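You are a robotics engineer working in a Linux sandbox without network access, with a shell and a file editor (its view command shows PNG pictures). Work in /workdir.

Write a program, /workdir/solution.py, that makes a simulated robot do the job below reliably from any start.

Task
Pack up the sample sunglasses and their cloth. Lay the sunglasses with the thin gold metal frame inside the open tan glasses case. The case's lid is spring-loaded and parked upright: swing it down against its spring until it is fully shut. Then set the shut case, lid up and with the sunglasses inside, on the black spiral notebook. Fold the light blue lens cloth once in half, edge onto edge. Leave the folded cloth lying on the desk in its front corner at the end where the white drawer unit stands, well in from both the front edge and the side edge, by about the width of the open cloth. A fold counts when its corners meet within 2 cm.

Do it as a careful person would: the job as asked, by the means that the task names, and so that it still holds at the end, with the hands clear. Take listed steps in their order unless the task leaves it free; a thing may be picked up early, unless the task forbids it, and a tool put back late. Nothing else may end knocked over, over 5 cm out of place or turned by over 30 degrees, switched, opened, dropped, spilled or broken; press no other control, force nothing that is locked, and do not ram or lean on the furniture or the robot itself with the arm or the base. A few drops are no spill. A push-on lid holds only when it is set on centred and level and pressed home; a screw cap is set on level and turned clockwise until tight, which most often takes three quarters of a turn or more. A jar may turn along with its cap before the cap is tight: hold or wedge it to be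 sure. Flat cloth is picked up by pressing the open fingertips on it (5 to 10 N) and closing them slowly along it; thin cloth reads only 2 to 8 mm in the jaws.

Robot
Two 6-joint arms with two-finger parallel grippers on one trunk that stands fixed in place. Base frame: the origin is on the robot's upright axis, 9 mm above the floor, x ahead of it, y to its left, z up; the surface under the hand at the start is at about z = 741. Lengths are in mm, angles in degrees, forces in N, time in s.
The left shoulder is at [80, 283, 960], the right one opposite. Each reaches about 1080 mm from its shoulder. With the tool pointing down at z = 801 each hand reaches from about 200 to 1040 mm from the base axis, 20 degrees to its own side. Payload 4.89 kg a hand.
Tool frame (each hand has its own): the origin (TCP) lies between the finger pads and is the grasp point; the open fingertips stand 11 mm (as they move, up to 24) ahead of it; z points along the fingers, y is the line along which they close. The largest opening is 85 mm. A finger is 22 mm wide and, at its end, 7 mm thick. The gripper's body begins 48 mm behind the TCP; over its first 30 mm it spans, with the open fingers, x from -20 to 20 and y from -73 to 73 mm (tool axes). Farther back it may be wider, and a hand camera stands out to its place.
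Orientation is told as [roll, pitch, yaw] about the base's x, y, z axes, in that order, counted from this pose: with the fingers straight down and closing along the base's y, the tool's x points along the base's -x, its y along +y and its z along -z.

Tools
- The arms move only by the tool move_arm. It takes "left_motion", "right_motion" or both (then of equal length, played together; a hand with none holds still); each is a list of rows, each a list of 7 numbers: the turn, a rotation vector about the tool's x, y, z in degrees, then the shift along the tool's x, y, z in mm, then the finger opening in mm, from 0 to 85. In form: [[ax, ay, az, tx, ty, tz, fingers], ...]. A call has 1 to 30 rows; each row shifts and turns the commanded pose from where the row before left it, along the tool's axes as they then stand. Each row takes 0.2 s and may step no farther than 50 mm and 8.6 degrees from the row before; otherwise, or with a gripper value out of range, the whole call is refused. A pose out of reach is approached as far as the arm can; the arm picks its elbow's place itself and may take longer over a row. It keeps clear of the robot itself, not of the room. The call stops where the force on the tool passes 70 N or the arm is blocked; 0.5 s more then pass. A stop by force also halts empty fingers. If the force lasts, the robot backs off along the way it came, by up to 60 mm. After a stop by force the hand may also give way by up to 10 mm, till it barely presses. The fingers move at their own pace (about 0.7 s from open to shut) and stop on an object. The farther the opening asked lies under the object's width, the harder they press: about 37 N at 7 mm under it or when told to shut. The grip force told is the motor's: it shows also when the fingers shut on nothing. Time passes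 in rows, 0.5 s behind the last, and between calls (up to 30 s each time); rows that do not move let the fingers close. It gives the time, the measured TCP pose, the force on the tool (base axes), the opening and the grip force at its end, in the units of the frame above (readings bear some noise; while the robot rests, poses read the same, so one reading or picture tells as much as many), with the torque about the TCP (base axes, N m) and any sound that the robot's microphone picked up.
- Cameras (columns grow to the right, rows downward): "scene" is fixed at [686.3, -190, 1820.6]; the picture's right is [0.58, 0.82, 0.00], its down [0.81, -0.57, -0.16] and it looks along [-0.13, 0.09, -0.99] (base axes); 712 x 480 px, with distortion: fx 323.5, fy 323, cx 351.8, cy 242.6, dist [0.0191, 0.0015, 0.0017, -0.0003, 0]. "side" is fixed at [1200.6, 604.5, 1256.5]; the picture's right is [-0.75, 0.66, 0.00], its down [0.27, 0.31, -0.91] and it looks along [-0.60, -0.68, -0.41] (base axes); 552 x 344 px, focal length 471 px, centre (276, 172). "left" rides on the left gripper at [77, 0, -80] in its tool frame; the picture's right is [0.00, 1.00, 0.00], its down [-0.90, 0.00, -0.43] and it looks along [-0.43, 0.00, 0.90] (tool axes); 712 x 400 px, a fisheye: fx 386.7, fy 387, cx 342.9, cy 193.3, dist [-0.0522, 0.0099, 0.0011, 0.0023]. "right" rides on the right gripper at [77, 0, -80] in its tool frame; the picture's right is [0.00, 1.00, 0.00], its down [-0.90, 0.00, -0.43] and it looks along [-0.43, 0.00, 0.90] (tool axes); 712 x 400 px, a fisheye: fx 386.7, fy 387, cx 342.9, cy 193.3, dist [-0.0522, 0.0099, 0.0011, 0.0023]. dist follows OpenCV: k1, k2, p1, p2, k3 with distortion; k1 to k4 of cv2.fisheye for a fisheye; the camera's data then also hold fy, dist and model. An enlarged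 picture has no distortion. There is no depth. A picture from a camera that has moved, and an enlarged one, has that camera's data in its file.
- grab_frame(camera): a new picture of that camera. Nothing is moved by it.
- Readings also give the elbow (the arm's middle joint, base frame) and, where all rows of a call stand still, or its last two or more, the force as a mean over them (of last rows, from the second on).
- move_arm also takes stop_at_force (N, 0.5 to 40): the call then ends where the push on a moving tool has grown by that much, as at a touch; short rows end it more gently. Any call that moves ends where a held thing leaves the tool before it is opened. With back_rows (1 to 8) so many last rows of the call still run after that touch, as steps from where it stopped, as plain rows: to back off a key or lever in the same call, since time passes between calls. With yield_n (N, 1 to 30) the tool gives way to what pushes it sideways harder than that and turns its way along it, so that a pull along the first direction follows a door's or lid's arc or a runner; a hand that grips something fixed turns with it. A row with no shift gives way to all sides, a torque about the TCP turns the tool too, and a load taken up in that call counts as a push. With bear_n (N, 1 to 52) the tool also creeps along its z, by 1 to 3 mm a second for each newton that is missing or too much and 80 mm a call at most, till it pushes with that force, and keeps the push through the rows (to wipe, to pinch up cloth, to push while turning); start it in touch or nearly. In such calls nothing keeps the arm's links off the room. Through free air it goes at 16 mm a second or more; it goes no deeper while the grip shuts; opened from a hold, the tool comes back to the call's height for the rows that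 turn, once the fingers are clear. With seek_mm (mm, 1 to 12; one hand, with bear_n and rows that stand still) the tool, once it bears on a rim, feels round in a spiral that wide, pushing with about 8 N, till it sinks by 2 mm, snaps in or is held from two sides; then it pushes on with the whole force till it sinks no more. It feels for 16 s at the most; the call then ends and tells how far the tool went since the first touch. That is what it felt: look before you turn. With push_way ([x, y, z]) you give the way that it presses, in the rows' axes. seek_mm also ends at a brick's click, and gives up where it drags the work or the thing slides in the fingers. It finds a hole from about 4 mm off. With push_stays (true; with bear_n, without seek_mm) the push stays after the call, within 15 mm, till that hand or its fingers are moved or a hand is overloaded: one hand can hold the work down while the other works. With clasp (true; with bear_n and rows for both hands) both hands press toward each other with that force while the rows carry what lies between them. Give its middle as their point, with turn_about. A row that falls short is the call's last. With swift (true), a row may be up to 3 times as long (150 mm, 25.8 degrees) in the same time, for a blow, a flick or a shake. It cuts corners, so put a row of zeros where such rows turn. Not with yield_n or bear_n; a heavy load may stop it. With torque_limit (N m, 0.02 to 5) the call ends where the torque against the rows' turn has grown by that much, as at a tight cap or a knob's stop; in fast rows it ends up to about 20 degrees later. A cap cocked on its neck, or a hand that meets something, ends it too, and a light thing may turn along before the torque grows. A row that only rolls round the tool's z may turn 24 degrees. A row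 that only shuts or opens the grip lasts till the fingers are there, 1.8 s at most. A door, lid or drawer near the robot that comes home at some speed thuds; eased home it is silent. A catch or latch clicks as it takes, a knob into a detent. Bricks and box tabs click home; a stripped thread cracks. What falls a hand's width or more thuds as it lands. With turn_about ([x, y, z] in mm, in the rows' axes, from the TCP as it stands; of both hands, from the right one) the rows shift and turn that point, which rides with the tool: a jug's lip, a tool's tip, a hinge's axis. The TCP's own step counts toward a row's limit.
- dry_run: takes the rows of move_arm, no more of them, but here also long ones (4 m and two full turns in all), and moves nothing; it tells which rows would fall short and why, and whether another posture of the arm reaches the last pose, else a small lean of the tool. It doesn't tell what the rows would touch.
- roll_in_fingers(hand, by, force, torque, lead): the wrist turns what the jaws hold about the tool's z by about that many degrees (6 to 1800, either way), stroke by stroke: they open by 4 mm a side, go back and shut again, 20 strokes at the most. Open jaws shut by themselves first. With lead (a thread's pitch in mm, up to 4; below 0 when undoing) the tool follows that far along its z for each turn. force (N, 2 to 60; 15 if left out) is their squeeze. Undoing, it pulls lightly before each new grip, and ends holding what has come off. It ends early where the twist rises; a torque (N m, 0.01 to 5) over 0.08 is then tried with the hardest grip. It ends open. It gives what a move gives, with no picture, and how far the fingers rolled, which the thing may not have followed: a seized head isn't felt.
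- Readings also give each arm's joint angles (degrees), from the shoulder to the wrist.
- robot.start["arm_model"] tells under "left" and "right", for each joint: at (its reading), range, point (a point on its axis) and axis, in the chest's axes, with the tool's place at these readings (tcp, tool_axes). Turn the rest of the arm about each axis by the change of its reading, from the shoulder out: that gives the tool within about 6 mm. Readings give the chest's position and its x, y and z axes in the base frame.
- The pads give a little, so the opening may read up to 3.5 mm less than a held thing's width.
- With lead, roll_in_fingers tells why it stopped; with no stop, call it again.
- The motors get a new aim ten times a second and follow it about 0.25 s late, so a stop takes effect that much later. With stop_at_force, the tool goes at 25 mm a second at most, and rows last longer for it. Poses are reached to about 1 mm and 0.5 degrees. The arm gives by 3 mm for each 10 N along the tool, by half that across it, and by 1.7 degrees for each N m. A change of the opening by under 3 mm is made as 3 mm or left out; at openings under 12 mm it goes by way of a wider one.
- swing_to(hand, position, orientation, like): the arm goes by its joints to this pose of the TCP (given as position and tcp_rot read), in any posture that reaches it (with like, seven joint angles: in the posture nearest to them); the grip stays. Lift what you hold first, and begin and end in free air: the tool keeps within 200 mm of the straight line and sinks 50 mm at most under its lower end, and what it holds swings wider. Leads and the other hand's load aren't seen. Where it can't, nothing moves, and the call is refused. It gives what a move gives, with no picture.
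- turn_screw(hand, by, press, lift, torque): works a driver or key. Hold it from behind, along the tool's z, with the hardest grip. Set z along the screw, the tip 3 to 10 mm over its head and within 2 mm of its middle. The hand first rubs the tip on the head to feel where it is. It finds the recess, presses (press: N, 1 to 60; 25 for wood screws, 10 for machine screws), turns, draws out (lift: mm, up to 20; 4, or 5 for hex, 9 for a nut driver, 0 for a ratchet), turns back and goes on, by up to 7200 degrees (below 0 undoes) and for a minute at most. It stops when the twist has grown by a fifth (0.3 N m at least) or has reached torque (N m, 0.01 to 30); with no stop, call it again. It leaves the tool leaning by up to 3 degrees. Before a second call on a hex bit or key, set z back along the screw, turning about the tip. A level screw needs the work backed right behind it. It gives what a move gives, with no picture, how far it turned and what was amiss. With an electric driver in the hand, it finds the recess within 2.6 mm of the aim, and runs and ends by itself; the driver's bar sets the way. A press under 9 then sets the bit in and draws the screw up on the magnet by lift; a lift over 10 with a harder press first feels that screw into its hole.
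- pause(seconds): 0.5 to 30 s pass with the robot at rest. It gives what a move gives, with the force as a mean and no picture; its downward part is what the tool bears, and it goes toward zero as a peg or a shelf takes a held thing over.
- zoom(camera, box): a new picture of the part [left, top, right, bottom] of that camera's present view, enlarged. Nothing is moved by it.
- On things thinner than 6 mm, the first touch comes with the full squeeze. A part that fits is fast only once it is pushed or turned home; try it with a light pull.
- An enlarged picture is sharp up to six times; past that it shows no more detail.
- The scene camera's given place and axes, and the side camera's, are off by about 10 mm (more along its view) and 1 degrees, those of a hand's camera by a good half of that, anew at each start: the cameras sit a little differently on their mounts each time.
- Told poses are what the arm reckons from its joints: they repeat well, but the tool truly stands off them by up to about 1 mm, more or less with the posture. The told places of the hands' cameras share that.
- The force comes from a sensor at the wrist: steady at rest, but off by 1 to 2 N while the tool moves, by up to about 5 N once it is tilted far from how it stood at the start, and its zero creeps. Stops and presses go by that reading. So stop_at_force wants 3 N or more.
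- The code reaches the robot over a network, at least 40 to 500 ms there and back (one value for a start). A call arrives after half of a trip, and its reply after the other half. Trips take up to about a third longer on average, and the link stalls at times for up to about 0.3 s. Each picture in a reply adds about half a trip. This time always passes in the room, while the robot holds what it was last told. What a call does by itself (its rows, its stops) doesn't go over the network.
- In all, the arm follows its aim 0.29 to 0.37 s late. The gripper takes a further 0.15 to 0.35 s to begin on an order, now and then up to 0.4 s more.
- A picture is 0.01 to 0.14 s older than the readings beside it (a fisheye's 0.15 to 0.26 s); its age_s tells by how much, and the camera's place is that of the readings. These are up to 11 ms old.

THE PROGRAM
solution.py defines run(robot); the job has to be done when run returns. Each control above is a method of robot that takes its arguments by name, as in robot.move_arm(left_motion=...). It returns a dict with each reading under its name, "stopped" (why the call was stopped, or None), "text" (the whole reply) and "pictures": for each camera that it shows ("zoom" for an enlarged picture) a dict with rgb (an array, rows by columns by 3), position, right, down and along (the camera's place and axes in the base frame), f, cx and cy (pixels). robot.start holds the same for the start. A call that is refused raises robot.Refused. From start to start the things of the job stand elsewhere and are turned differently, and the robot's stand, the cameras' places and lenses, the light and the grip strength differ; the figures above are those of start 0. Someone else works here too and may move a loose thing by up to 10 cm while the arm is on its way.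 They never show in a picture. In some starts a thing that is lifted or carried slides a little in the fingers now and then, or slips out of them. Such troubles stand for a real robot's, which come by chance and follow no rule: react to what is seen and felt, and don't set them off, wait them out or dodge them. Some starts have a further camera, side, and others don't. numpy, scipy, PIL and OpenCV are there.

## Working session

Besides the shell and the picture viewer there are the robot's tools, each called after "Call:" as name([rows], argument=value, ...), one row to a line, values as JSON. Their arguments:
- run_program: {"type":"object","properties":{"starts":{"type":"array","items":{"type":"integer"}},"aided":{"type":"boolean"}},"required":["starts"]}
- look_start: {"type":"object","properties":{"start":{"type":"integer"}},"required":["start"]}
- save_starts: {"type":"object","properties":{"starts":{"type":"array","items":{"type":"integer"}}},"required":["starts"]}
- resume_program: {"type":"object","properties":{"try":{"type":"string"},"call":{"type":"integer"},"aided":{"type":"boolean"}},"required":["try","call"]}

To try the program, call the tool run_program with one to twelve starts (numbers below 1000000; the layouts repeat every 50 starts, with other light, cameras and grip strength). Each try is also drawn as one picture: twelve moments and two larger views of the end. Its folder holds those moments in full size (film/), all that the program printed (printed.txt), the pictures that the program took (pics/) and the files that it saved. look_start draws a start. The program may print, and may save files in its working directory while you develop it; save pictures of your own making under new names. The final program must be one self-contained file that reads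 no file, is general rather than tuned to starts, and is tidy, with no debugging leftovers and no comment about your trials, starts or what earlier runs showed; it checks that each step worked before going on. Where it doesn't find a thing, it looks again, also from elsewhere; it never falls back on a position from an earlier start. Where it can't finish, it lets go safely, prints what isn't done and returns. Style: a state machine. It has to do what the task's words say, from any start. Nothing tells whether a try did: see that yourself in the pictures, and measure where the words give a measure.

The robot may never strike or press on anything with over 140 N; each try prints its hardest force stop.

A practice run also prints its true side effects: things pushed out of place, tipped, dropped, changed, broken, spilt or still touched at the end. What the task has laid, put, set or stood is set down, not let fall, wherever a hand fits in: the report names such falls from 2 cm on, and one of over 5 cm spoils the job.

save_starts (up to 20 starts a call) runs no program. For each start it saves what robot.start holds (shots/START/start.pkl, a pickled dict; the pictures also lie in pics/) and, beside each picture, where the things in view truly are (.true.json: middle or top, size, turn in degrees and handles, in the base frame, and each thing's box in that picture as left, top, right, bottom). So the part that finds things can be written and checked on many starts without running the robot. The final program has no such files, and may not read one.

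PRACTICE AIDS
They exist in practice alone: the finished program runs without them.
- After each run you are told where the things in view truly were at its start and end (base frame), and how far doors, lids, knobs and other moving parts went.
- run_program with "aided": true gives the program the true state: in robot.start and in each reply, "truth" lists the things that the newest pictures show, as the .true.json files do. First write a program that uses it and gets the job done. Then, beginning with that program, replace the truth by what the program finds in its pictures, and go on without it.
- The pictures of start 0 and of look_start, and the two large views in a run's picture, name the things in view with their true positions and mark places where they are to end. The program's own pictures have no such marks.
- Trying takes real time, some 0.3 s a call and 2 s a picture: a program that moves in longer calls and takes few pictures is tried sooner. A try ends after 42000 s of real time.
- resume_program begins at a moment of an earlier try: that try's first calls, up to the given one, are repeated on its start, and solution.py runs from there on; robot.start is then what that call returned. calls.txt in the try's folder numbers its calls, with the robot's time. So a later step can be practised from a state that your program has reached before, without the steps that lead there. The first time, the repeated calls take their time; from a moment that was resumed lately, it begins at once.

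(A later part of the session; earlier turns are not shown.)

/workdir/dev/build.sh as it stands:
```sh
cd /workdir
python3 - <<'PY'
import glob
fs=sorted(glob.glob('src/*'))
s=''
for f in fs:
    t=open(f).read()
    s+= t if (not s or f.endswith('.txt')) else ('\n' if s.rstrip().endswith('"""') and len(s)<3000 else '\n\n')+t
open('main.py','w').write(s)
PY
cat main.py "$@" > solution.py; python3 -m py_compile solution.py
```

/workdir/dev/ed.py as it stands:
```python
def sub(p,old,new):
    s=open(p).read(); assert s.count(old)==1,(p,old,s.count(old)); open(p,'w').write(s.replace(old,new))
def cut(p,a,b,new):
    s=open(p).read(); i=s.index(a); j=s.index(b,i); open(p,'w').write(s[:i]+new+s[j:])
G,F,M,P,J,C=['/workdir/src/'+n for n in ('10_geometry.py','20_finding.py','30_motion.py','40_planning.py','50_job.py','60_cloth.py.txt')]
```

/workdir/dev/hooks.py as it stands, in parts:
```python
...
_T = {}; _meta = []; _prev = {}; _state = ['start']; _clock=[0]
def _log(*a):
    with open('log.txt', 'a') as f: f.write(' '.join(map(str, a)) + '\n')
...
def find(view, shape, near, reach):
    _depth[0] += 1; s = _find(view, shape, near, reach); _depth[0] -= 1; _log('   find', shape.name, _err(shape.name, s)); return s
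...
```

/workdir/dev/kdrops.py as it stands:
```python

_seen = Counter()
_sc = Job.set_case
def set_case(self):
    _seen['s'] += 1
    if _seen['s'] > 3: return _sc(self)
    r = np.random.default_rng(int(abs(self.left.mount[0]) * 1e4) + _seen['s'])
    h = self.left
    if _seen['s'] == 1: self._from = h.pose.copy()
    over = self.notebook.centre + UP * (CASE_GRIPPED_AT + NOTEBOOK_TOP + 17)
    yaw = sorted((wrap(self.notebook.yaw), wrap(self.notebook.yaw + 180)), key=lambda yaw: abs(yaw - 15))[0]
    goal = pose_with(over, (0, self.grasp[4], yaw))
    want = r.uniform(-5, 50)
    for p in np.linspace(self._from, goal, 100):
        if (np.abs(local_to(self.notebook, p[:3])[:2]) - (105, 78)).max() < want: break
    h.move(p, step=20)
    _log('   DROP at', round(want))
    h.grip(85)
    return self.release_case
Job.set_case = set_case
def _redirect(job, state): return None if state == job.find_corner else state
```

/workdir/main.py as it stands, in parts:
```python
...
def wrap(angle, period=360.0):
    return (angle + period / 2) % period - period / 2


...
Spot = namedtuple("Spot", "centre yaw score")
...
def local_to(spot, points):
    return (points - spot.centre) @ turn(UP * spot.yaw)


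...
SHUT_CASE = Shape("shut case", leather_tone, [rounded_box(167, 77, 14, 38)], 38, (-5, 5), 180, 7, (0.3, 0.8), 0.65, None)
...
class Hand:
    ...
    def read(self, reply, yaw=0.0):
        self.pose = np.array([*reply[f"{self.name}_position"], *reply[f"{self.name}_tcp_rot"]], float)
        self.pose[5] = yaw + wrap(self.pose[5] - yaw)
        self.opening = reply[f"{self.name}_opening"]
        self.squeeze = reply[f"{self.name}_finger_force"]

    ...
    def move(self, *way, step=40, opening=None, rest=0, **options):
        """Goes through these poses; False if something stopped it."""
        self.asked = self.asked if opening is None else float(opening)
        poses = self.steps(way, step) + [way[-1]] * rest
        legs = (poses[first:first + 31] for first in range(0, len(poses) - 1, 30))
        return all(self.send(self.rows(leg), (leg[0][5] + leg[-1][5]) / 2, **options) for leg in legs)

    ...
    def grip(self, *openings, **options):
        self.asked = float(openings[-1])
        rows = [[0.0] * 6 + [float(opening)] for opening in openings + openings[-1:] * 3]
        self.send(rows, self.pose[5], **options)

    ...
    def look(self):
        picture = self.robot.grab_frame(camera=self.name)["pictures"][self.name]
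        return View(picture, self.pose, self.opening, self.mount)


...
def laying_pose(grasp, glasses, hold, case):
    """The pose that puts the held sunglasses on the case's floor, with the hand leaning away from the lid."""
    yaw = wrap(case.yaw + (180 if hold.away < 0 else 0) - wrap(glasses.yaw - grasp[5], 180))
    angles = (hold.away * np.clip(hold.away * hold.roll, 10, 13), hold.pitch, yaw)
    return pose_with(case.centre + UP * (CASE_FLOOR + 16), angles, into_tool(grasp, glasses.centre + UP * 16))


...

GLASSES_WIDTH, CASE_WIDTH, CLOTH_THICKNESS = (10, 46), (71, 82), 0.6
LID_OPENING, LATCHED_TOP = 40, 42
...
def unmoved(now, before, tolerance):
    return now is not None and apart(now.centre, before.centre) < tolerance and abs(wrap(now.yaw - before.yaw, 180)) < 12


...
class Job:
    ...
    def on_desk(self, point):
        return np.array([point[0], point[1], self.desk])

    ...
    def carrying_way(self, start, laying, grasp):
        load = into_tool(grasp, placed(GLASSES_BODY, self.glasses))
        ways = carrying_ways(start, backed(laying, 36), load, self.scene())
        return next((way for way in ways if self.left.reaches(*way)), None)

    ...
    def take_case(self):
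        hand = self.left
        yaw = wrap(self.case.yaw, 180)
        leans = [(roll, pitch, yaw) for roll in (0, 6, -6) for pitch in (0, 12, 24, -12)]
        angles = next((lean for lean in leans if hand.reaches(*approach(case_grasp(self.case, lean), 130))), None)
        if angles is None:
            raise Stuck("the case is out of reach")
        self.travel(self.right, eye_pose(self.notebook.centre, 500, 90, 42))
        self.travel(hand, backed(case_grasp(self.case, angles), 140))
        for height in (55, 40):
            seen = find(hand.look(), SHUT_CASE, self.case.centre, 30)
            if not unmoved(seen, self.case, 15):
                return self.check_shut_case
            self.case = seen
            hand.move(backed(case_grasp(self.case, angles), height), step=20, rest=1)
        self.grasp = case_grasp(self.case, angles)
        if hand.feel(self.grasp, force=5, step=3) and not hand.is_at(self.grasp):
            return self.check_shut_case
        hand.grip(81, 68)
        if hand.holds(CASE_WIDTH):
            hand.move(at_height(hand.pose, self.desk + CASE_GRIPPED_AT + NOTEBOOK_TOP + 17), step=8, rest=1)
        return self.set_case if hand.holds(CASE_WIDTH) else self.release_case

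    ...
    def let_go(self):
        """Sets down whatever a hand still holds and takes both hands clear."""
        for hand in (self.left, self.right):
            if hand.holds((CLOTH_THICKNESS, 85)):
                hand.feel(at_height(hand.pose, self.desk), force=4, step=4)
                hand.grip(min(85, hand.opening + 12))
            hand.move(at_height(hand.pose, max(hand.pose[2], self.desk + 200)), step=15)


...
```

```bash
cd /workdir && python3 - <<'E'
exec(open('dev/ed.py').read())
sub(J,'''        for height in (55, 40):
            seen = find(hand.look(), SHUT_CASE, self.case.centre, 30)
            if not unmoved(seen, self.case, 15):
                return self.check_shut_case
            self.case = seen
''','''        for height, must_show in ((55, True), (40, False)):
            seen = find(hand.look(), SHUT_CASE, self.case.centre, 30)
            if unmoved(seen, self.case, 15):
                self.case = seen
            elif seen or must_show:
                return self.check_shut_case
''')
E
bash dev/build.sh dev/hooks.py dev/kdrops.py
```

```text
(no output)
```

Call:
run_program(starts=[310,316,312,323], aided=true)

```text
start 310: the program ran to its end; ended at 434 s after 284 calls; force stops 0; side effects: none; picture: runs/042_start310/film.png
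truly, at the start (base frame, mm): gold sunglasses middle [446.0, 453.0, 768.0], turned -12.0 degrees; tan case top [543.0, 285.0, 754.0], turned -167.0 degrees; tan case lid middle [558.0, 226.0, 810.0], turned to 100.0 degrees (shut 0.0, open 100.0); tan glasses case middle [543.0, 285.0, 763.0], turned -167.0 degrees; notebook middle [446.0, 79.0, 758.0], turned 81.0 degrees; lens cloth middle [506.0, -161.0, 752.0], its own corners [[430.0, -87.0, 752.0], [433.0, -237.0, 752.0], [583.0, -235.0, 752.0], [580.0, -85.0, 752.0]], 100% lying open; desk right corner top [506.0, -166.0, 752.0], turned -93.0 degrees; caliper middle [700.0, -176.0, 754.0], turned -93.0 degrees; caliper slide middle [706.0, -108.0, 755.0], slid to 0.0 (shut 0.0, open 150.0); eraser middle [715.0, -2.0, 758.0], turned -23.0 degrees; gold sunglasses outer arm middle [460.0, 464.0, 754.0], turned to 1.2 degrees (shut 0.0, open 86.0); gold sunglasses inner arm middle [436.0, 467.0, 759.0], turned to -0.0 degrees (shut 0.0, open 86.0); black felt pen cap middle [779.0, 143.0, 758.0], turned -123.0 degrees
truly, at the end (base frame, mm): gold sunglasses middle [493.0, 187.0, 777.0], turned 1.0 degrees; tan case top [490.0, 169.0, 764.0], turned -179.0 degrees; tan case lid middle [491.0, 176.0, 798.0], turned to -0.0 degrees (shut 0.0, open 100.0); tan glasses case middle [491.0, 171.0, 772.0], turned -179.0 degrees; notebook middle [446.0, 79.0, 758.0], turned 81.0 degrees; lens cloth middle [506.0, -161.0, 752.0], its own corners [[430.0, -87.0, 752.0], [433.0, -237.0, 752.0], [583.0, -235.0, 752.0], [580.0, -85.0, 752.0]], 100% lying open; desk right corner top [506.0, -166.0, 752.0], turned -93.0 degrees; gold sunglasses inner arm middle [480.0, 196.0, 767.0], turned to -0.0 degrees (shut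 0.0, open 86.0); gold sunglasses outer arm middle [505.0, 198.0, 761.0], turned to 1.3 degrees (shut 0.0, open 86.0); eraser middle [715.0, -2.0, 758.0], turned -23.0 degrees; black felt pen cap middle [779.0, 143.0, 758.0], turned -123.0 degrees; caliper slide middle [706.0, -108.0, 755.0], slid to 0.0 (shut 0.0, open 150.0); caliper middle [700.0, -176.0, 754.0], turned -93.0 degrees
truly, parts that move: tan case lid turns from 0 (shut) to 100 (open) degrees: 100 at the start, -0 to 100 on the way, -0 at the end; caliper slide slides from 0 (shut) to 150 (open) mm: 0 at the start, 0 to 0 on the way, 0 at the end; gold sunglasses outer arm turns from 0 (shut) to 86 (open) degrees: 1.2 at the start, 1.2 to 1.5 on the way, 1.3 at the end; gold sunglasses inner arm turns from 0 (shut) to 86 (open) degrees: -0 at the start, -0 to -0 on the way, -0 at the end; ruler roller turns from 0 (shut) to 360 (open) degrees: 0.1 at the start, 0.1 to 0.1 on the way, 0.1 at the end
Stopped because no progress at 'check_shut_case'. Not done: set the case on the notebook; fold the cloth and leave it in the desk's corner.

start 316: the program ran to its end; ended at 466 s after 285 calls; force stops 0; side effects: none; picture: runs/042_start316/film.png
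truly, at the start (base frame, mm): gold sunglasses middle [379.0, 227.0, 766.0], turned 122.0 degrees; tan case top [575.0, 451.0, 752.0], turned -150.0 degrees; tan case lid middle [605.0, 398.0, 808.0], turned to 100.0 degrees (shut 0.0, open 100.0); tan glasses case middle [575.0, 451.0, 760.0], turned -150.0 degrees; notebook middle [527.0, 14.0, 756.0], turned -55.0 degrees; lens cloth middle [507.0, -213.0, 750.0], its own corners [[430.0, -140.0, 750.0], [434.0, -290.0, 750.0], [584.0, -286.0, 750.0], [580.0, -136.0, 750.0]], 100% lying open; desk right corner top [507.0, -218.0, 749.0], turned -92.0 degrees; eraser middle [714.0, -52.0, 756.0], turned -22.0 degrees; caliper slide middle [706.0, -158.0, 753.0], slid to 0.0 (shut 0.0, open 150.0); caliper middle [701.0, -225.0, 752.0], turned -92.0 degrees; gold sunglasses outer arm middle [361.0, 230.0, 752.0], turned to 1.2 degrees (shut 0.0, open 86.0); gold sunglasses inner arm middle [376.0, 210.0, 757.0], turned to -0.0 degrees (shut 0.0, open 86.0); black felt pen cap middle [776.0, 94.0, 756.0], turned -123.0 degrees
truly, at the end (base frame, mm): gold sunglasses middle [523.0, 178.0, 768.0], turned -137.0 degrees; tan case top [530.0, 166.0, 752.0], turned -145.0 degrees; tan case lid middle [530.0, 166.0, 786.0], turned to -0.0 degrees (shut 0.0, open 100.0); tan glasses case middle [530.0, 166.0, 760.0], turned -145.0 degrees; notebook middle [527.0, 14.0, 756.0], turned -55.0 degrees; lens cloth middle [507.0, -213.0, 750.0], its own corners [[430.0, -140.0, 750.0], [434.0, -290.0, 750.0], [584.0, -286.0, 750.0], [580.0, -136.0, 750.0]], 100% lying open; desk right corner top [507.0, -218.0, 749.0], turned -92.0 degrees; gold sunglasses inner arm middle [541.0, 178.0, 759.0], turned to -0.0 degrees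 (shut 0.0, open 86.0); gold sunglasses outer arm middle [524.0, 160.0, 754.0], turned to 1.2 degrees (shut 0.0, open 86.0); black felt pen cap middle [776.0, 94.0, 756.0], turned -123.0 degrees; eraser middle [714.0, -52.0, 756.0], turned -22.0 degrees; caliper middle [701.0, -225.0, 752.0], turned -92.0 degrees; caliper slide middle [706.0, -158.0, 753.0], slid to 0.0 (shut 0.0, open 150.0); ruler roller middle [900.0, 193.0, 758.0], turned to 0.1 degrees (shut 0.0, open 360.0); rolling ruler middle [919.0, 202.0, 760.0], turned -63.0 degrees
truly, parts that move: tan case lid turns from 0 (shut) to 100 (open) degrees: 100 at the start, -0 to 100 on the way, -0 at the end; caliper slide slides from 0 (shut) to 150 (open) mm: 0 at the start, 0 to 0 on the way, 0 at the end; gold sunglasses outer arm turns from 0 (shut) to 86 (open) degrees: 1.2 at the start, 1.2 to 1.6 on the way, 1.2 at the end; gold sunglasses inner arm turns from 0 (shut) to 86 (open) degrees: -0 at the start, -0 to -0 on the way, -0 at the end; ruler roller turns from 0 (shut) to 360 (open) degrees: 0.1 at the start, 0.1 to 0.1 on the way, 0.1 at the end
Stopped because no progress at 'check_shut_case'. Not done: set the case on the notebook; fold the cloth and leave it in the desk's corner.

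start 312: the program ran to its end; ended at 227 s after 137 calls; force stops 0; side effects: none; picture: runs/042_start312/film.png
truly, at the start (base frame, mm): gold sunglasses middle [325.0, 430.0, 772.0], turned -89.0 degrees; tan case top [343.0, 227.0, 758.0], turned -129.0 degrees; tan case lid middle [390.0, 188.0, 814.0], turned to 100.0 degrees (shut 0.0, open 100.0); tan glasses case middle [343.0, 227.0, 767.0], turned -129.0 degrees; notebook middle [384.0, -9.0, 762.0], turned -103.0 degrees; lens cloth middle [445.0, -193.0, 756.0], its own corners [[364.0, -124.0, 756.0], [376.0, -273.0, 756.0], [525.0, -262.0, 756.0], [514.0, -112.0, 756.0]], 100% lying open; desk right corner top [445.0, -198.0, 756.0], turned -90.0 degrees; caliper slide middle [641.0, -128.0, 759.0], slid to 0.0 (shut 0.0, open 150.0); caliper middle [639.0, -195.0, 758.0], turned -90.0 degrees; eraser middle [644.0, -21.0, 762.0], turned -20.0 degrees; black felt pen middle [841.0, 474.0, 761.0], turned -48.0 degrees; sunglasses sketch middle [827.0, 577.0, 756.0], its own corners [[653.0, 607.0, 756.0], [753.0, 416.0, 756.0], [1001.0, 546.0, 756.0], [900.0, 737.0, 756.0]], 100% lying open; black felt pen cap middle [698.0, 127.0, 763.0], turned -120.0 degrees; gold sunglasses inner arm middle [336.0, 443.0, 763.0], turned to -0.0 degrees (shut 0.0, open 86.0); gold sunglasses outer arm middle [339.0, 418.0, 759.0], turned to 1.2 degrees (shut 0.0, open 86.0); ruler roller middle [817.0, 233.0, 765.0], turned to 0.1 degrees (shut 0.0, open 360.0)
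truly, at the end (base frame, mm): gold sunglasses middle [386.0, 3.0, 788.0], turned -13.0 degrees; tan case top [377.0, -9.0, 771.0], turned 167.0 degrees; tan case lid middle [377.0, -9.0, 806.0], turned to -0.0 degrees (shut 0.0, open 100.0); tan glasses case middle [377.0, -9.0, 780.0], turned 167.0 degrees; notebook middle [384.0, -9.0, 762.0], turned -103.0 degrees; lens cloth middle [445.0, -193.0, 756.0], its own corners [[364.0, -124.0, 756.0], [376.0, -273.0, 756.0], [525.0, -262.0, 756.0], [514.0, -112.0, 756.0]], 100% lying open; desk right corner top [445.0, -198.0, 756.0], turned -90.0 degrees; caliper middle [639.0, -195.0, 758.0], turned -90.0 degrees; caliper slide middle [641.0, -128.0, 759.0], slid to 0.0 (shut 0.0, open 150.0)
truly, parts that move: tan case lid turns from 0 (shut) to 100 (open) degrees: 100 at the start, -0 to 100 on the way, -0 at the end; caliper slide slides from 0 (shut) to 150 (open) mm: 0 at the start, 0 to 0 on the way, 0 at the end; gold sunglasses inner arm turns from 0 (shut) to 86 (open) degrees: -0 at the start, -0 to -0 on the way, -0 at the end; gold sunglasses outer arm turns from 0 (shut) to 86 (open) degrees: 1.2 at the start, 1.2 to 1.5 on the way, 1.3 at the end; ruler roller turns from 0 (shut) to 360 (open) degrees: 0.1 at the start, 0.1 to 0.1 on the way, 0.1 at the end

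start 323: the program ran to its end; ended at 399 s after 278 calls; force stops 0; side effects: none; picture: runs/042_start323/film.png
truly, at the start (base frame, mm): gold sunglasses middle [391.0, 453.0, 762.0], turned -179.0 degrees; tan case top [468.0, 277.0, 748.0], turned -165.0 degrees; tan case lid middle [484.0, 218.0, 804.0], turned to 100.0 degrees (shut 0.0, open 100.0); tan glasses case middle [468.0, 277.0, 757.0], turned -165.0 degrees; notebook middle [457.0, -13.0, 752.0], turned 66.0 degrees; lens cloth middle [500.0, -222.0, 746.0], its own corners [[423.0, -149.0, 746.0], [427.0, -299.0, 746.0], [577.0, -295.0, 746.0], [573.0, -145.0, 746.0]], 100% lying open; desk right corner top [500.0, -227.0, 746.0], turned -92.0 degrees; caliper slide middle [699.0, -167.0, 749.0], slid to 0.0 (shut 0.0, open 150.0); caliper middle [694.0, -234.0, 748.0], turned -92.0 degrees; eraser middle [707.0, -61.0, 752.0], turned -22.0 degrees; gold sunglasses inner arm middle [404.0, 442.0, 753.0], turned to -0.0 degrees (shut 0.0, open 86.0); gold sunglasses outer arm middle [379.0, 439.0, 748.0], turned to 1.2 degrees (shut 0.0, open 86.0); black felt pen cap middle [769.0, 85.0, 752.0], turned -123.0 degrees; sunglasses sketch middle [919.0, 527.0, 746.0], its own corners [[747.0, 566.0, 746.0], [838.0, 370.0, 746.0], [1091.0, 488.0, 746.0], [1000.0, 684.0, 746.0]], 100% lying open; black felt pen middle [928.0, 424.0, 751.0], turned -51.0 degrees
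truly, at the end (base frame, mm): gold sunglasses middle [471.0, 100.0, 771.0], turned 166.0 degrees; tan case top [463.0, 81.0, 759.0], turned 165.0 degrees; tan case lid middle [466.0, 88.0, 793.0], turned to -0.0 degrees (shut 0.0, open 100.0); tan glasses case middle [463.0, 83.0, 767.0], turned 165.0 degrees; notebook middle [457.0, -13.0, 752.0], turned 66.0 degrees; lens cloth middle [500.0, -222.0, 746.0], its own corners [[423.0, -149.0, 746.0], [427.0, -299.0, 746.0], [577.0, -295.0, 746.0], [573.0, -145.0, 746.0]], 100% lying open; desk right corner top [500.0, -227.0, 746.0], turned -92.0 degrees; eraser middle [707.0, -61.0, 752.0], turned -22.0 degrees; black felt pen cap middle [769.0, 85.0, 752.0], turned -123.0 degrees; caliper slide middle [699.0, -167.0, 749.0], slid to 0.0 (shut 0.0, open 150.0); caliper middle [694.0, -234.0, 748.0], turned -92.0 degrees
truly, parts that move: tan case lid turns from 0 (shut) to 100 (open) degrees: 100 at the start, -0 to 100 on the way, -0 at the end; caliper slide slides from 0 (shut) to 150 (open) mm: 0 at the start, 0 to 0 on the way, 0 at the end; gold sunglasses inner arm turns from 0 (shut) to 86 (open) degrees: -0 at the start, -0 to -0 on the way, -0 at the end; gold sunglasses outer arm turns from 0 (shut) to 86 (open) degrees: 1.2 at the start, 1.2 to 1.5 on the way, 1.3 at the end; ruler roller turns from 0 (shut) to 360 (open) degrees: 0.1 at the start, 0.1 to 0.1 on the way, 0.1 at the end
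Stopped because no progress at 'check_shut_case'. Not done: set the case on the notebook; fold the cloth and leave it in the desk's corner.
```

```bash
cd /workdir && for s in 310 316 323; do echo == $s; n=$(grep -n DROP runs/042_start$s/log.txt | tail -1 | cut -d: -f1); grep -c DROP runs/042_start$s/log.txt; sed -n "$n,+70p" runs/042_start$s/log.txt | grep -E "DROP|MOVED tan glasses|STATE take|stop_at" | cut -c1-170; grep -n -A1 -m1 "DROP" runs/042_start$s/log.txt | tail -1 | cut -c1-30; done; sed -n '72,86p' runs/042_start310/calls.txt | cut -c1-100; ls runs/042_start310/pics/*left.png | sed -n '16,21p'
```

```text
== 310
3
   DROP at 15
      MOVED tan glasses case [491. 164. 796.] [491. 166. 774.] -178.0 7 
STATE take_case desk 752.7 100 
  336.1 l [494.6, 170.0, 776.7] [-0.1, 0.2, 1.7] F [0.9, -0.2, -0.7] open 85.0 0.1 {'stop_at_force': 5} 
STATE take_case desk 752.7 100 
  358.2 l [494.0, 170.8, 776.9] [0.0, 0.0, 1.9] F [0.8, -0.3, 0.1] open 85.0 0.0 {'stop_at_force': 5} 
      MOVED tan glasses case [491. 166. 774.] [491. 169. 773.] -179.0 11 
116-  127.4 l [494.9, 173.3, 8
== 316
3
   DROP at 30
      MOVED tan glasses case [543. 150. 791.] [542. 151. 768.] -148.0 12 
STATE take_case desk 750.4 100 
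  217.2 l [543.0, 155.6, 774.4] [0.0, 0.1, 32.8] F [0.2, 0.1, 0.5] open 85.3 0.1 {'stop_at_force': 5} 
STATE take_case desk 750.4 100 
  241.3 l [542.8, 157.3, 775.3] [0.2, 0.0, 33.3] F [0.0, 0.2, 0.2] open 85.3 0.2 {'stop_at_force': 5} 
      MOVED tan glasses case [542. 151. 768.] [540. 154. 768.] -147.0 11 
117-  138.5 l [541.3, 108.5, 8
== 323
1
   DROP at 0
      MOVED tan glasses case [460.  71. 787.] [460.  72. 770.] 167.0 6 
STATE take_case desk 746.8 100 
  140.8 l [465.8, 75.4, 770.9] [-0.4, -0.2, -14.2] F [-0.2, 0.1, 0.6] open 85.2 0.1 {'stop_at_force': 5} 
      MOVED tan glasses case [460.  72. 770.] [461.  75. 769.] 166.0 14 
STATE take_case desk 746.8 100 
  161.5 l [466.1, 76.0, 771.7] [0.0, 0.1, -14.0] F [0.0, -0.6, 0.7] open 85.2 0.0 {'stop_at_force': 5} 
114-  122.2 l [463.2, 70.1, 80
72 136.3 s move_arm
73 136.4 s grab_frame
74 136.8 s dry_run
75 138.2 s move_arm
76 139.9 s move_arm
77 140.1 s grab_frame
78 142.2 s move_arm
79 142.3 s grab_frame
80 143.6 s move_arm
81 147.2 s move_arm
82 149.4 s move_arm
83 151.1 s move_arm
84 152.3 s move_arm
85 154.3 s move_arm
86 155.9 s move_arm
runs/042_start310/pics/076_left.png
runs/042_start310/pics/089_left.png
runs/042_start310/pics/092_left.png
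runs/042_start310/pics/096_left.png
runs/042_start310/pics/099_left.png
runs/042_start310/pics/112_left.png
```

```bash
cd /workdir && for s in 310 316 323; do echo == $s; grep -A4 "stop_at_force': 5" runs/042_start$s/log.txt | grep -v -E "MOVED (gold|tan case lid)|INHAND|^--" | cut -c1-120 | sed -n '4,18p'; done
```

```text
== 310
  147.2 l [495.2, 174.7, 777.5] [-0.1, 0.2, 3.5] F [0.6, -0.3, 0.0] open 85.0 0.0 {'stop_at_force': 5} 
  149.4 l [495.3, 174.6, 777.9] [-0.1, -0.1, 3.5] F [0.3, 0.0, -0.1] open 81.9 32.8  
  151.1 l [495.1, 174.8, 806.3] [0.0, -0.1, 3.5] F [0.4, 0.1, -2.2] open 81.9 33.1  
  174.5 l [501.0, 200.0, 777.3] [-0.1, 0.2, 2.2] F [0.5, 0.3, -0.4] open 85.0 0.0 {'stop_at_force': 5} 
  176.5 l [501.1, 200.3, 777.8] [-0.1, 0.1, 2.2] F [1.0, 0.5, 1.6] open 82.2 33.9  
STATE release_case desk 752.7 100 
  197.1 l [504.9, 200.8, 778.2] [0.2, 0.3, 2.8] F [0.8, 0.2, -0.2] open 85.0 0.1 {'stop_at_force': 5} 
  199.1 l [504.9, 200.7, 778.5] [0.1, 0.3, 2.8] F [0.6, -0.3, 0.7] open 82.9 33.8  
STATE release_case desk 752.7 100 
  219.5 l [506.1, 200.6, 776.1] [0.1, 0.0, 2.5] F [0.9, -0.5, 0.0] open 85.0 0.1 {'stop_at_force': 5} 
  221.6 l [506.2, 200.8, 776.6] [-0.4, 0.2, 2.4] F [0.5, 0.2, 1.1] open 82.9 33.7  
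STATE release_case desk 752.7 100 
  242.0 l [502.5, 200.5, 776.8] [-0.3, 0.0, 2.3] F [0.7, -0.6, -0.3] open 85.0 0.1 {'stop_at_force': 5} 
  244.2 l [502.5, 200.4, 777.2] [-0.3, 0.0, 2.3] F [0.7, -1.0, 0.9] open 82.9 33.4  
STATE release_case desk 752.7 100 
== 316
  159.8 l [541.2, 108.6, 787.2] [0.1, 0.1, 32.8] F [0.9, -0.3, 0.4] open 85.3 0.0 {'stop_at_force': 5} 
  162.4 l [541.0, 108.6, 787.4] [0.0, 0.1, 32.8] F [0.7, -0.1, 0.6] open 77.1 35.2  
  164.0 l [541.0, 108.7, 804.4] [0.0, 0.0, 32.8] F [-0.1, -0.2, -0.9] open 77.1 35.5  
  188.3 l [541.2, 112.7, 787.6] [0.1, -0.2, 32.8] F [-0.3, 0.6, 1.0] open 85.3 0.0 {'stop_at_force': 5} 
  190.9 l [541.1, 112.6, 787.9] [0.1, 0.1, 32.8] F [-0.6, 0.0, 0.8] open 77.1 35.7  
  192.5 l [540.7, 112.9, 804.5] [0.1, 0.0, 32.7] F [0.3, 0.0, -0.9] open 77.1 35.4  
  217.2 l [543.0, 155.6, 774.4] [0.0, 0.1, 32.8] F [0.2, 0.1, 0.5] open 85.3 0.1 {'stop_at_force': 5} 
  219.6 l [543.0, 155.5, 774.9] [-0.2, -0.3, 32.8] F [-0.1, 0.1, 0.8] open 83.2 34.0  
STATE release_case desk 750.4 100 
  241.3 l [542.8, 157.3, 775.3] [0.2, 0.0, 33.3] F [0.0, 0.2, 0.2] open 85.3 0.2 {'stop_at_force': 5} 
  243.7 l [542.8, 157.2, 775.7] [0.2, 0.0, 33.3] F [-0.6, 0.7, 0.8] open 83.2 34.4  
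      MOVED tan glasses case [542. 151. 768.] [540. 154. 768.] -147.0 11 
  265.4 l [542.3, 157.9, 774.7] [-0.1, 0.1, 33.3] F [0.0, -0.1, 0.6] open 85.3 0.1 {'stop_at_force': 5} 
  267.6 l [542.3, 157.9, 775.0] [-0.1, 0.1, 33.3] F [-0.1, 0.3, 1.7] open 83.2 35.6  
  289.2 l [541.5, 157.7, 774.5] [0.3, -0.1, 33.6] F [0.5, -0.3, 0.9] open 85.3 0.1 {'stop_at_force': 5} 
== 323
  140.8 l [465.8, 75.4, 770.9] [-0.4, -0.2, -14.2] F [-0.2, 0.1, 0.6] open 85.2 0.1 {'stop_at_force': 5} 
  142.7 l [465.7, 75.5, 771.4] [-0.4, -0.3, -14.2] F [-0.1, 0.3, 1.1] open 84.3 34.5  
  161.5 l [466.1, 76.0, 771.7] [0.0, 0.1, -14.0] F [0.0, -0.6, 0.7] open 85.2 0.0 {'stop_at_force': 5} 
  163.3 l [466.2, 76.1, 772.2] [-0.1, 0.1, -14.0] F [0.7, -0.1, 2.4] open 84.0 35.1  
  182.2 l [466.0, 76.9, 771.6] [0.2, 0.1, -14.4] F [0.1, 0.1, 0.6] open 85.2 0.1 {'stop_at_force': 5} 
  184.2 l [465.9, 76.7, 772.0] [0.2, 0.1, -14.4] F [0.3, 0.3, 0.8] open 84.3 34.2  
STATE release_case desk 746.8 100 
  203.1 l [465.6, 77.5, 770.6] [0.2, 0.2, -14.1] F [-0.3, 0.3, 0.6] open 85.2 0.0 {'stop_at_force': 5} 
  205.1 l [465.7, 77.5, 771.1] [0.2, 0.2, -14.1] F [-0.1, 0.8, 2.9] open 84.0 35.3  
  223.9 l [466.4, 78.0, 770.8] [-0.4, 0.2, -14.2] F [0.0, -0.3, 0.7] open 85.2 0.1 {'stop_at_force': 5} 
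  225.8 l [466.5, 78.0, 771.2] [-0.4, 0.2, -14.2] F [-0.4, 0.1, 3.8] open 84.0 33.6  
  244.6 l [466.8, 78.7, 770.4] [0.0, -0.3, -14.5] F [0.0, -0.4, 0.3] open 85.2 0.1 {'stop_at_force': 5} 
  246.6 l [466.6, 78.7, 771.2] [-0.1, -0.3, -14.1] F [0.3, 0.4, 1.2] open 84.0 33.1  
      MOVED tan glasses case [461.  75. 769.] [462.  78. 768.] 166.0 13 
  265.5 l [467.4, 79.2, 770.7] [0.2, -0.1, -14.5] F [0.0, -0.2, 0.7] open 85.2 0.1 {'stop_at_force': 5} 
```

```bash
cd /workdir && python3 - <<'E'
exec(open('dev/ed.py').read())
sub(J,"(71, 82)","(71, 86)")
sub(C,"(CLOTH_THICKNESS, 85)","(CLOTH_THICKNESS, CASE_WIDTH[1])")
E
bash dev/build.sh dev/hooks.py dev/kdrops.py
```

```text
(no output)
```

Call:
run_program(starts=[310,316,323], aided=true)

```text
start 310: the program ran to its end; ended at 220 s after 133 calls; force stops 0; side effects: none; picture: runs/043_start310/film.png
truly, at the start (base frame, mm): gold sunglasses middle [446.0, 453.0, 768.0], turned -12.0 degrees; tan case top [543.0, 285.0, 754.0], turned -167.0 degrees; tan case lid middle [558.0, 226.0, 810.0], turned to 100.0 degrees (shut 0.0, open 100.0); tan glasses case middle [543.0, 285.0, 763.0], turned -167.0 degrees; notebook middle [446.0, 79.0, 758.0], turned 81.0 degrees; lens cloth middle [506.0, -161.0, 752.0], its own corners [[430.0, -87.0, 752.0], [433.0, -237.0, 752.0], [583.0, -235.0, 752.0], [580.0, -85.0, 752.0]], 100% lying open; desk right corner top [506.0, -166.0, 752.0], turned -93.0 degrees; caliper middle [700.0, -176.0, 754.0], turned -93.0 degrees; caliper slide middle [706.0, -108.0, 755.0], slid to 0.0 (shut 0.0, open 150.0); eraser middle [715.0, -2.0, 758.0], turned -23.0 degrees; gold sunglasses outer arm middle [460.0, 464.0, 754.0], turned to 1.2 degrees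 (shut 0.0, open 86.0); gold sunglasses inner arm middle [436.0, 467.0, 759.0], turned to -0.0 degrees (shut 0.0, open 86.0); black felt pen cap middle [779.0, 143.0, 758.0], turned -123.0 degrees
truly, at the end (base frame, mm): gold sunglasses middle [454.0, 90.0, 784.0], turned -12.0 degrees; tan case top [447.0, 80.0, 767.0], turned 171.0 degrees; tan case lid middle [447.0, 80.0, 802.0], turned to -0.0 degrees (shut 0.0, open 100.0); tan glasses case middle [447.0, 80.0, 776.0], turned 171.0 degrees; notebook middle [446.0, 79.0, 758.0], turned 81.0 degrees; lens cloth middle [506.0, -161.0, 752.0], its own corners [[430.0, -87.0, 752.0], [433.0, -237.0, 752.0], [583.0, -235.0, 752.0], [580.0, -85.0, 752.0]], 100% lying open; desk right corner top [506.0, -166.0, 752.0], turned -93.0 degrees; gold sunglasses inner arm middle [443.0, 104.0, 775.0], turned to -0.0 degrees (shut 0.0, open 86.0); gold sunglasses outer arm middle [468.0, 101.0, 770.0], turned to 1.3 degrees (shut 0.0, open 86.0); caliper middle [700.0, -176.0, 754.0], turned -93.0 degrees; caliper slide middle [706.0, -108.0, 755.0], slid to 0.0 (shut 0.0, open 150.0); eraser middle [715.0, -2.0, 758.0], turned -23.0 degrees
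truly, parts that move: tan case lid turns from 0 (shut) to 100 (open) degrees: 100 at the start, -0 to 100 on the way, -0 at the end; caliper slide slides from 0 (shut) to 150 (open) mm: 0 at the start, 0 to 0 on the way, 0 at the end; gold sunglasses outer arm turns from 0 (shut) to 86 (open) degrees: 1.2 at the start, 1.2 to 1.5 on the way, 1.3 at the end; gold sunglasses inner arm turns from 0 (shut) to 86 (open) degrees: -0 at the start, -0 to -0 on the way, -0 at the end; ruler roller turns from 0 (shut) to 360 (open) degrees: 0.1 at the start, 0.1 to 0.1 on the way, 0.1 at the end

start 316: the program ran to its end; ended at 315 s after 178 calls; force stops 0; side effects: none; picture: runs/043_start316/film.png
truly, at the start (base frame, mm): gold sunglasses middle [379.0, 227.0, 766.0], turned 122.0 degrees; tan case top [575.0, 451.0, 752.0], turned -150.0 degrees; tan case lid middle [605.0, 398.0, 808.0], turned to 100.0 degrees (shut 0.0, open 100.0); tan glasses case middle [575.0, 451.0, 760.0], turned -150.0 degrees; notebook middle [527.0, 14.0, 756.0], turned -55.0 degrees; lens cloth middle [507.0, -213.0, 750.0], its own corners [[430.0, -140.0, 750.0], [434.0, -290.0, 750.0], [584.0, -286.0, 750.0], [580.0, -136.0, 750.0]], 100% lying open; desk right corner top [507.0, -218.0, 749.0], turned -92.0 degrees; eraser middle [714.0, -52.0, 756.0], turned -22.0 degrees; caliper slide middle [706.0, -158.0, 753.0], slid to 0.0 (shut 0.0, open 150.0); caliper middle [701.0, -225.0, 752.0], turned -92.0 degrees; gold sunglasses outer arm middle [361.0, 230.0, 752.0], turned to 1.2 degrees (shut 0.0, open 86.0); gold sunglasses inner arm middle [376.0, 210.0, 757.0], turned to -0.0 degrees (shut 0.0, open 86.0); black felt pen cap middle [776.0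, 94.0, 756.0], turned -123.0 degrees
truly, at the end (base frame, mm): gold sunglasses middle [521.0, 27.0, 781.0], turned -140.0 degrees; tan case top [525.0, 11.0, 765.0], turned -146.0 degrees; tan case lid middle [525.0, 11.0, 799.0], turned to -0.0 degrees (shut 0.0, open 100.0); tan glasses case middle [525.0, 11.0, 773.0], turned -146.0 degrees; notebook middle [527.0, 14.0, 756.0], turned -55.0 degrees; lens cloth middle [507.0, -213.0, 750.0], its own corners [[430.0, -140.0, 750.0], [434.0, -290.0, 750.0], [584.0, -286.0, 750.0], [580.0, -136.0, 750.0]], 100% lying open; desk right corner top [507.0, -218.0, 749.0], turned -92.0 degrees; caliper middle [701.0, -225.0, 752.0], turned -92.0 degrees; caliper slide middle [706.0, -158.0, 753.0], slid to 0.0 (shut 0.0, open 150.0); gold sunglasses outer arm middle [521.0, 8.0, 767.0], turned to 1.2 degrees (shut 0.0, open 86.0); gold sunglasses inner arm middle [538.0, 26.0, 772.0], turned to -0.0 degrees (shut 0.0, open 86.0); eraser middle [714.0, -52.0, 756.0], turned -22.0 degrees
truly, parts that move: tan case lid turns from 0 (shut) to 100 (open) degrees: 100 at the start, -0 to 100 on the way, -0 at the end; caliper slide slides from 0 (shut) to 150 (open) mm: 0 at the start, 0 to 0 on the way, 0 at the end; gold sunglasses outer arm turns from 0 (shut) to 86 (open) degrees: 1.2 at the start, 1.1 to 2.5 on the way, 1.2 at the end; gold sunglasses inner arm turns from 0 (shut) to 86 (open) degrees: -0 at the start, -0 to -0 on the way, -0 at the end; ruler roller turns from 0 (shut) to 360 (open) degrees: 0.1 at the start, 0.1 to 0.1 on the way, 0.1 at the end

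start 323: the program ran to its end; ended at 211 s after 134 calls; force stops 0; side effects: none; picture: runs/043_start323/film.png
truly, at the start (base frame, mm): gold sunglasses middle [391.0, 453.0, 762.0], turned -179.0 degrees; tan case top [468.0, 277.0, 748.0], turned -165.0 degrees; tan case lid middle [484.0, 218.0, 804.0], turned to 100.0 degrees (shut 0.0, open 100.0); tan glasses case middle [468.0, 277.0, 757.0], turned -165.0 degrees; notebook middle [457.0, -13.0, 752.0], turned 66.0 degrees; lens cloth middle [500.0, -222.0, 746.0], its own corners [[423.0, -149.0, 746.0], [427.0, -299.0, 746.0], [577.0, -295.0, 746.0], [573.0, -145.0, 746.0]], 100% lying open; desk right corner top [500.0, -227.0, 746.0], turned -92.0 degrees; caliper slide middle [699.0, -167.0, 749.0], slid to 0.0 (shut 0.0, open 150.0); caliper middle [694.0, -234.0, 748.0], turned -92.0 degrees; eraser middle [707.0, -61.0, 752.0], turned -22.0 degrees; gold sunglasses inner arm middle [404.0, 442.0, 753.0], turned to -0.0 degrees (shut 0.0, open 86.0); gold sunglasses outer arm middle [379.0, 439.0, 748.0], turned to 1.2 degrees (shut 0.0, open 86.0); black felt pen cap middle [769.0, 85.0, 752.0], turned -123.0 degrees; sunglasses sketch middle [919.0, 527.0, 746.0], its own corners [[747.0, 566.0, 746.0], [838.0, 370.0, 746.0], [1091.0, 488.0, 746.0], [1000.0, 684.0, 746.0]], 100% lying open; black felt pen middle [928.0, 424.0, 751.0], turned -51.0 degrees
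truly, at the end (base frame, mm): gold sunglasses middle [470.0, 1.0, 777.0], turned 156.0 degrees; tan case top [455.0, -11.0, 761.0], turned 155.0 degrees; tan case lid middle [455.0, -11.0, 796.0], turned to -0.0 degrees (shut 0.0, open 100.0); tan glasses case middle [455.0, -11.0, 770.0], turned 155.0 degrees; notebook middle [457.0, -13.0, 752.0], turned 66.0 degrees; lens cloth middle [500.0, -222.0, 746.0], its own corners [[423.0, -149.0, 746.0], [427.0, -299.0, 746.0], [577.0, -295.0, 746.0], [573.0, -145.0, 746.0]], 100% lying open; desk right corner top [500.0, -227.0, 746.0], turned -92.0 degrees; caliper middle [694.0, -234.0, 748.0], turned -92.0 degrees; caliper slide middle [699.0, -167.0, 749.0], slid to 0.0 (shut 0.0, open 150.0); eraser middle [707.0, -61.0, 752.0], turned -22.0 degrees
truly, parts that move: tan case lid turns from 0 (shut) to 100 (open) degrees: 100 at the start, -0 to 100 on the way, -0 at the end; caliper slide slides from 0 (shut) to 150 (open) mm: 0 at the start, 0 to 0 on the way, 0 at the end; gold sunglasses inner arm turns from 0 (shut) to 86 (open) degrees: -0 at the start, -0 to -0 on the way, -0 at the end; gold sunglasses outer arm turns from 0 (shut) to 86 (open) degrees: 1.2 at the start, 1.2 to 1.5 on the way, 1.2 at the end; ruler roller turns from 0 (shut) to 360 (open) degrees: 0.1 at the start, 0.1 to 0.1 on the way, 0.1 at the end
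```

```bash
cd /workdir && cat dev/drops.py dev/pos.py dev/d1.py
```

```text
def _tg(job):
    t=_T['gold sunglasses']; c=_T['tan glasses case']; cs=Spot(job.on_desk(c['centre']),c['yaw'],0)
    return '%s yaw %.0f tilt %s z %s arms %s %s'%(local_to(cs,np.array(t['centre'])),wrap(t['yaw']-c['yaw']),t['tilt'],np.array(t['foot_top_z'])-job.desk,_T['gold sunglasses outer arm']['now'],_T['gold sunglasses inner arm']['now'])
_n=[0]; _start=[None]
def _first(job):
    _start[0]=min(POS,key=lambda s:np.abs(np.array(POS[s])-job.left.pose[:3]).sum()); return job.survey
def _redirect(job,state):
    if state==job.lay_glasses and not _n[0]: return _drop(job)
    if _n[0] and _state[0]=='check_open_case': _log('RESULT ->',state.__name__,_tg(job))
    return state
def _drop(job):
    x,y,a=DROPS[_start[0]]; _n[0]+=1; h=job.left
    cs=Spot(placed(np.array([x,y,0]),job.case),job.case.yaw+a,0)
    p=laying_pose(job.grasp,job.glasses,job.hold,cs)
    h.move(*job.carrying_way(h.pose,laying_pose(job.grasp,job.glasses,job.hold,job.case),job.grasp))
    p[5]=h.pose[5]+wrap(p[5]-h.pose[5])
    h.move(shifted(p,UP*34),step=15,rest=1); h.grip(h.opening+3.2)
    _log('RESULT drop',(x,y,a),_tg(job))
    return job.free_left_hand
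POS={0: [583.0, 359.7, 1043.0], 1: [482.9, 493.8, 1088.1], 2: [539.9, 349.8, 1044.6], 3: [670.2, 378.6, 1059.2], 4: [577.4, 350.0, 1043.6], 5: [537.3, 468.5, 1024.6], 6: [525.9, 506.5, 1073.1], 7: [646.5, 372.5, 1029.1], 8: [497.3, 376.6, 1003.0], 9: [607.1, 398.0, 994.6], 10: [598.3, 384.4, 1020.4], 11: [193.1, 793.1, 1028.9], 12: [546.2, 367.5, 1032.9], 13: [636.8, 473.7, 1078.4], 14: [535.6, 581.5, 1070.8], 15: [619.7, 277.9, 1015.4], 16: [612.0, 474.5, 1068.4], 17: [506.0, 392.9, 1060.0], 18: [686.6, 365.1, 1050.0], 19: [483.8, 282.8, 1091.3], 20: [556.5, 531.9, 1026.9], 21: [545.3, 392.5, 1035.1], 22: [604.6, 497.0, 1057.0], 23: [654.0, 441.2, 983.0], 24: [547.6, 495.4, 985.6], 25: [515.9, 349.2, 1068.8], 26: [482.3, 362.1, 1063.8], 27: [662.3, 308.4, 1019.8], 28: [568.0, 334.4, 1067.3], 29: [556.8, 526.4, 1078.5], 30: [603.9, 416.7, 992.0], 31: [704.3, 355.7, 1000.2], 32: [575.4, 387.2, 990.6], 33: [564.9, 404.8, 1014.9], 34: [456.0, 414.1, 1025.5], 35: [614.9, 440.6, 1076.4], 36: [480.3, 470.5, 1028.3], 37: [613.5, 266.9, 1066.0], 38: [508.5, 319.5, 1089.0], 39: [568.5, 433.3, 1088.2]}
DROPS=dict(zip([29,30,31,32,33,35,37,38,39,1],[(22,0,0),(0,-24,0),(-35,-10,8),(15,-18,-15),(-55,0,0),(0,-32,0),(20,-38,10),(0,-46,0),(90,-20,20),(-30,-58,0)]))
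```

```bash
cd /workdir && cat > dev/gdrops.py <<'E'

def _tg(job):
    t=_T['gold sunglasses']; c=_T['tan glasses case']; cs=Spot(job.on_desk(c['centre']),c['yaw'],0)
    return '%s yaw %.0f tilt %s z %s arms %s %s casetilt %s'%(local_to(cs,np.array(t['centre'])),wrap(t['yaw']-c['yaw']),t['tilt'],np.array(t['foot_top_z'])-job.desk,_T.get('gold sunglasses outer arm',{}).get('now'),_T.get('gold sunglasses inner arm',{}).get('now'),c.get('tilt'))
_n=[0]
def _redirect(job,state):
    if state==job.take_case: return None
    if state==job.lay_glasses and _n[0]<2: return _drop(job)
    if _n[0] and _state[0]=='check_open_case': _log('RESULT ->',state.__name__,_tg(job))
    return state
def _drop(job):
    _n[0]+=1; h=job.left
    r=np.random.default_rng(int(abs(h.mount[0])*1e4)+_n[0])
    way=job.carrying_way(h.pose,laying_pose(job.grasp,job.glasses,job.hold,job.case),job.grasp)
    f=r.uniform(0.25,1); h.move(*way[:max(1,int(f*len(way)))]); h.grip(h.opening+3.2)
    _log('RESULT drop %.2f'%f,_tg(job))
    return job.free_left_hand
E
bash dev/build.sh dev/hooks.py dev/gdrops.py
```

```text
(no output)
```

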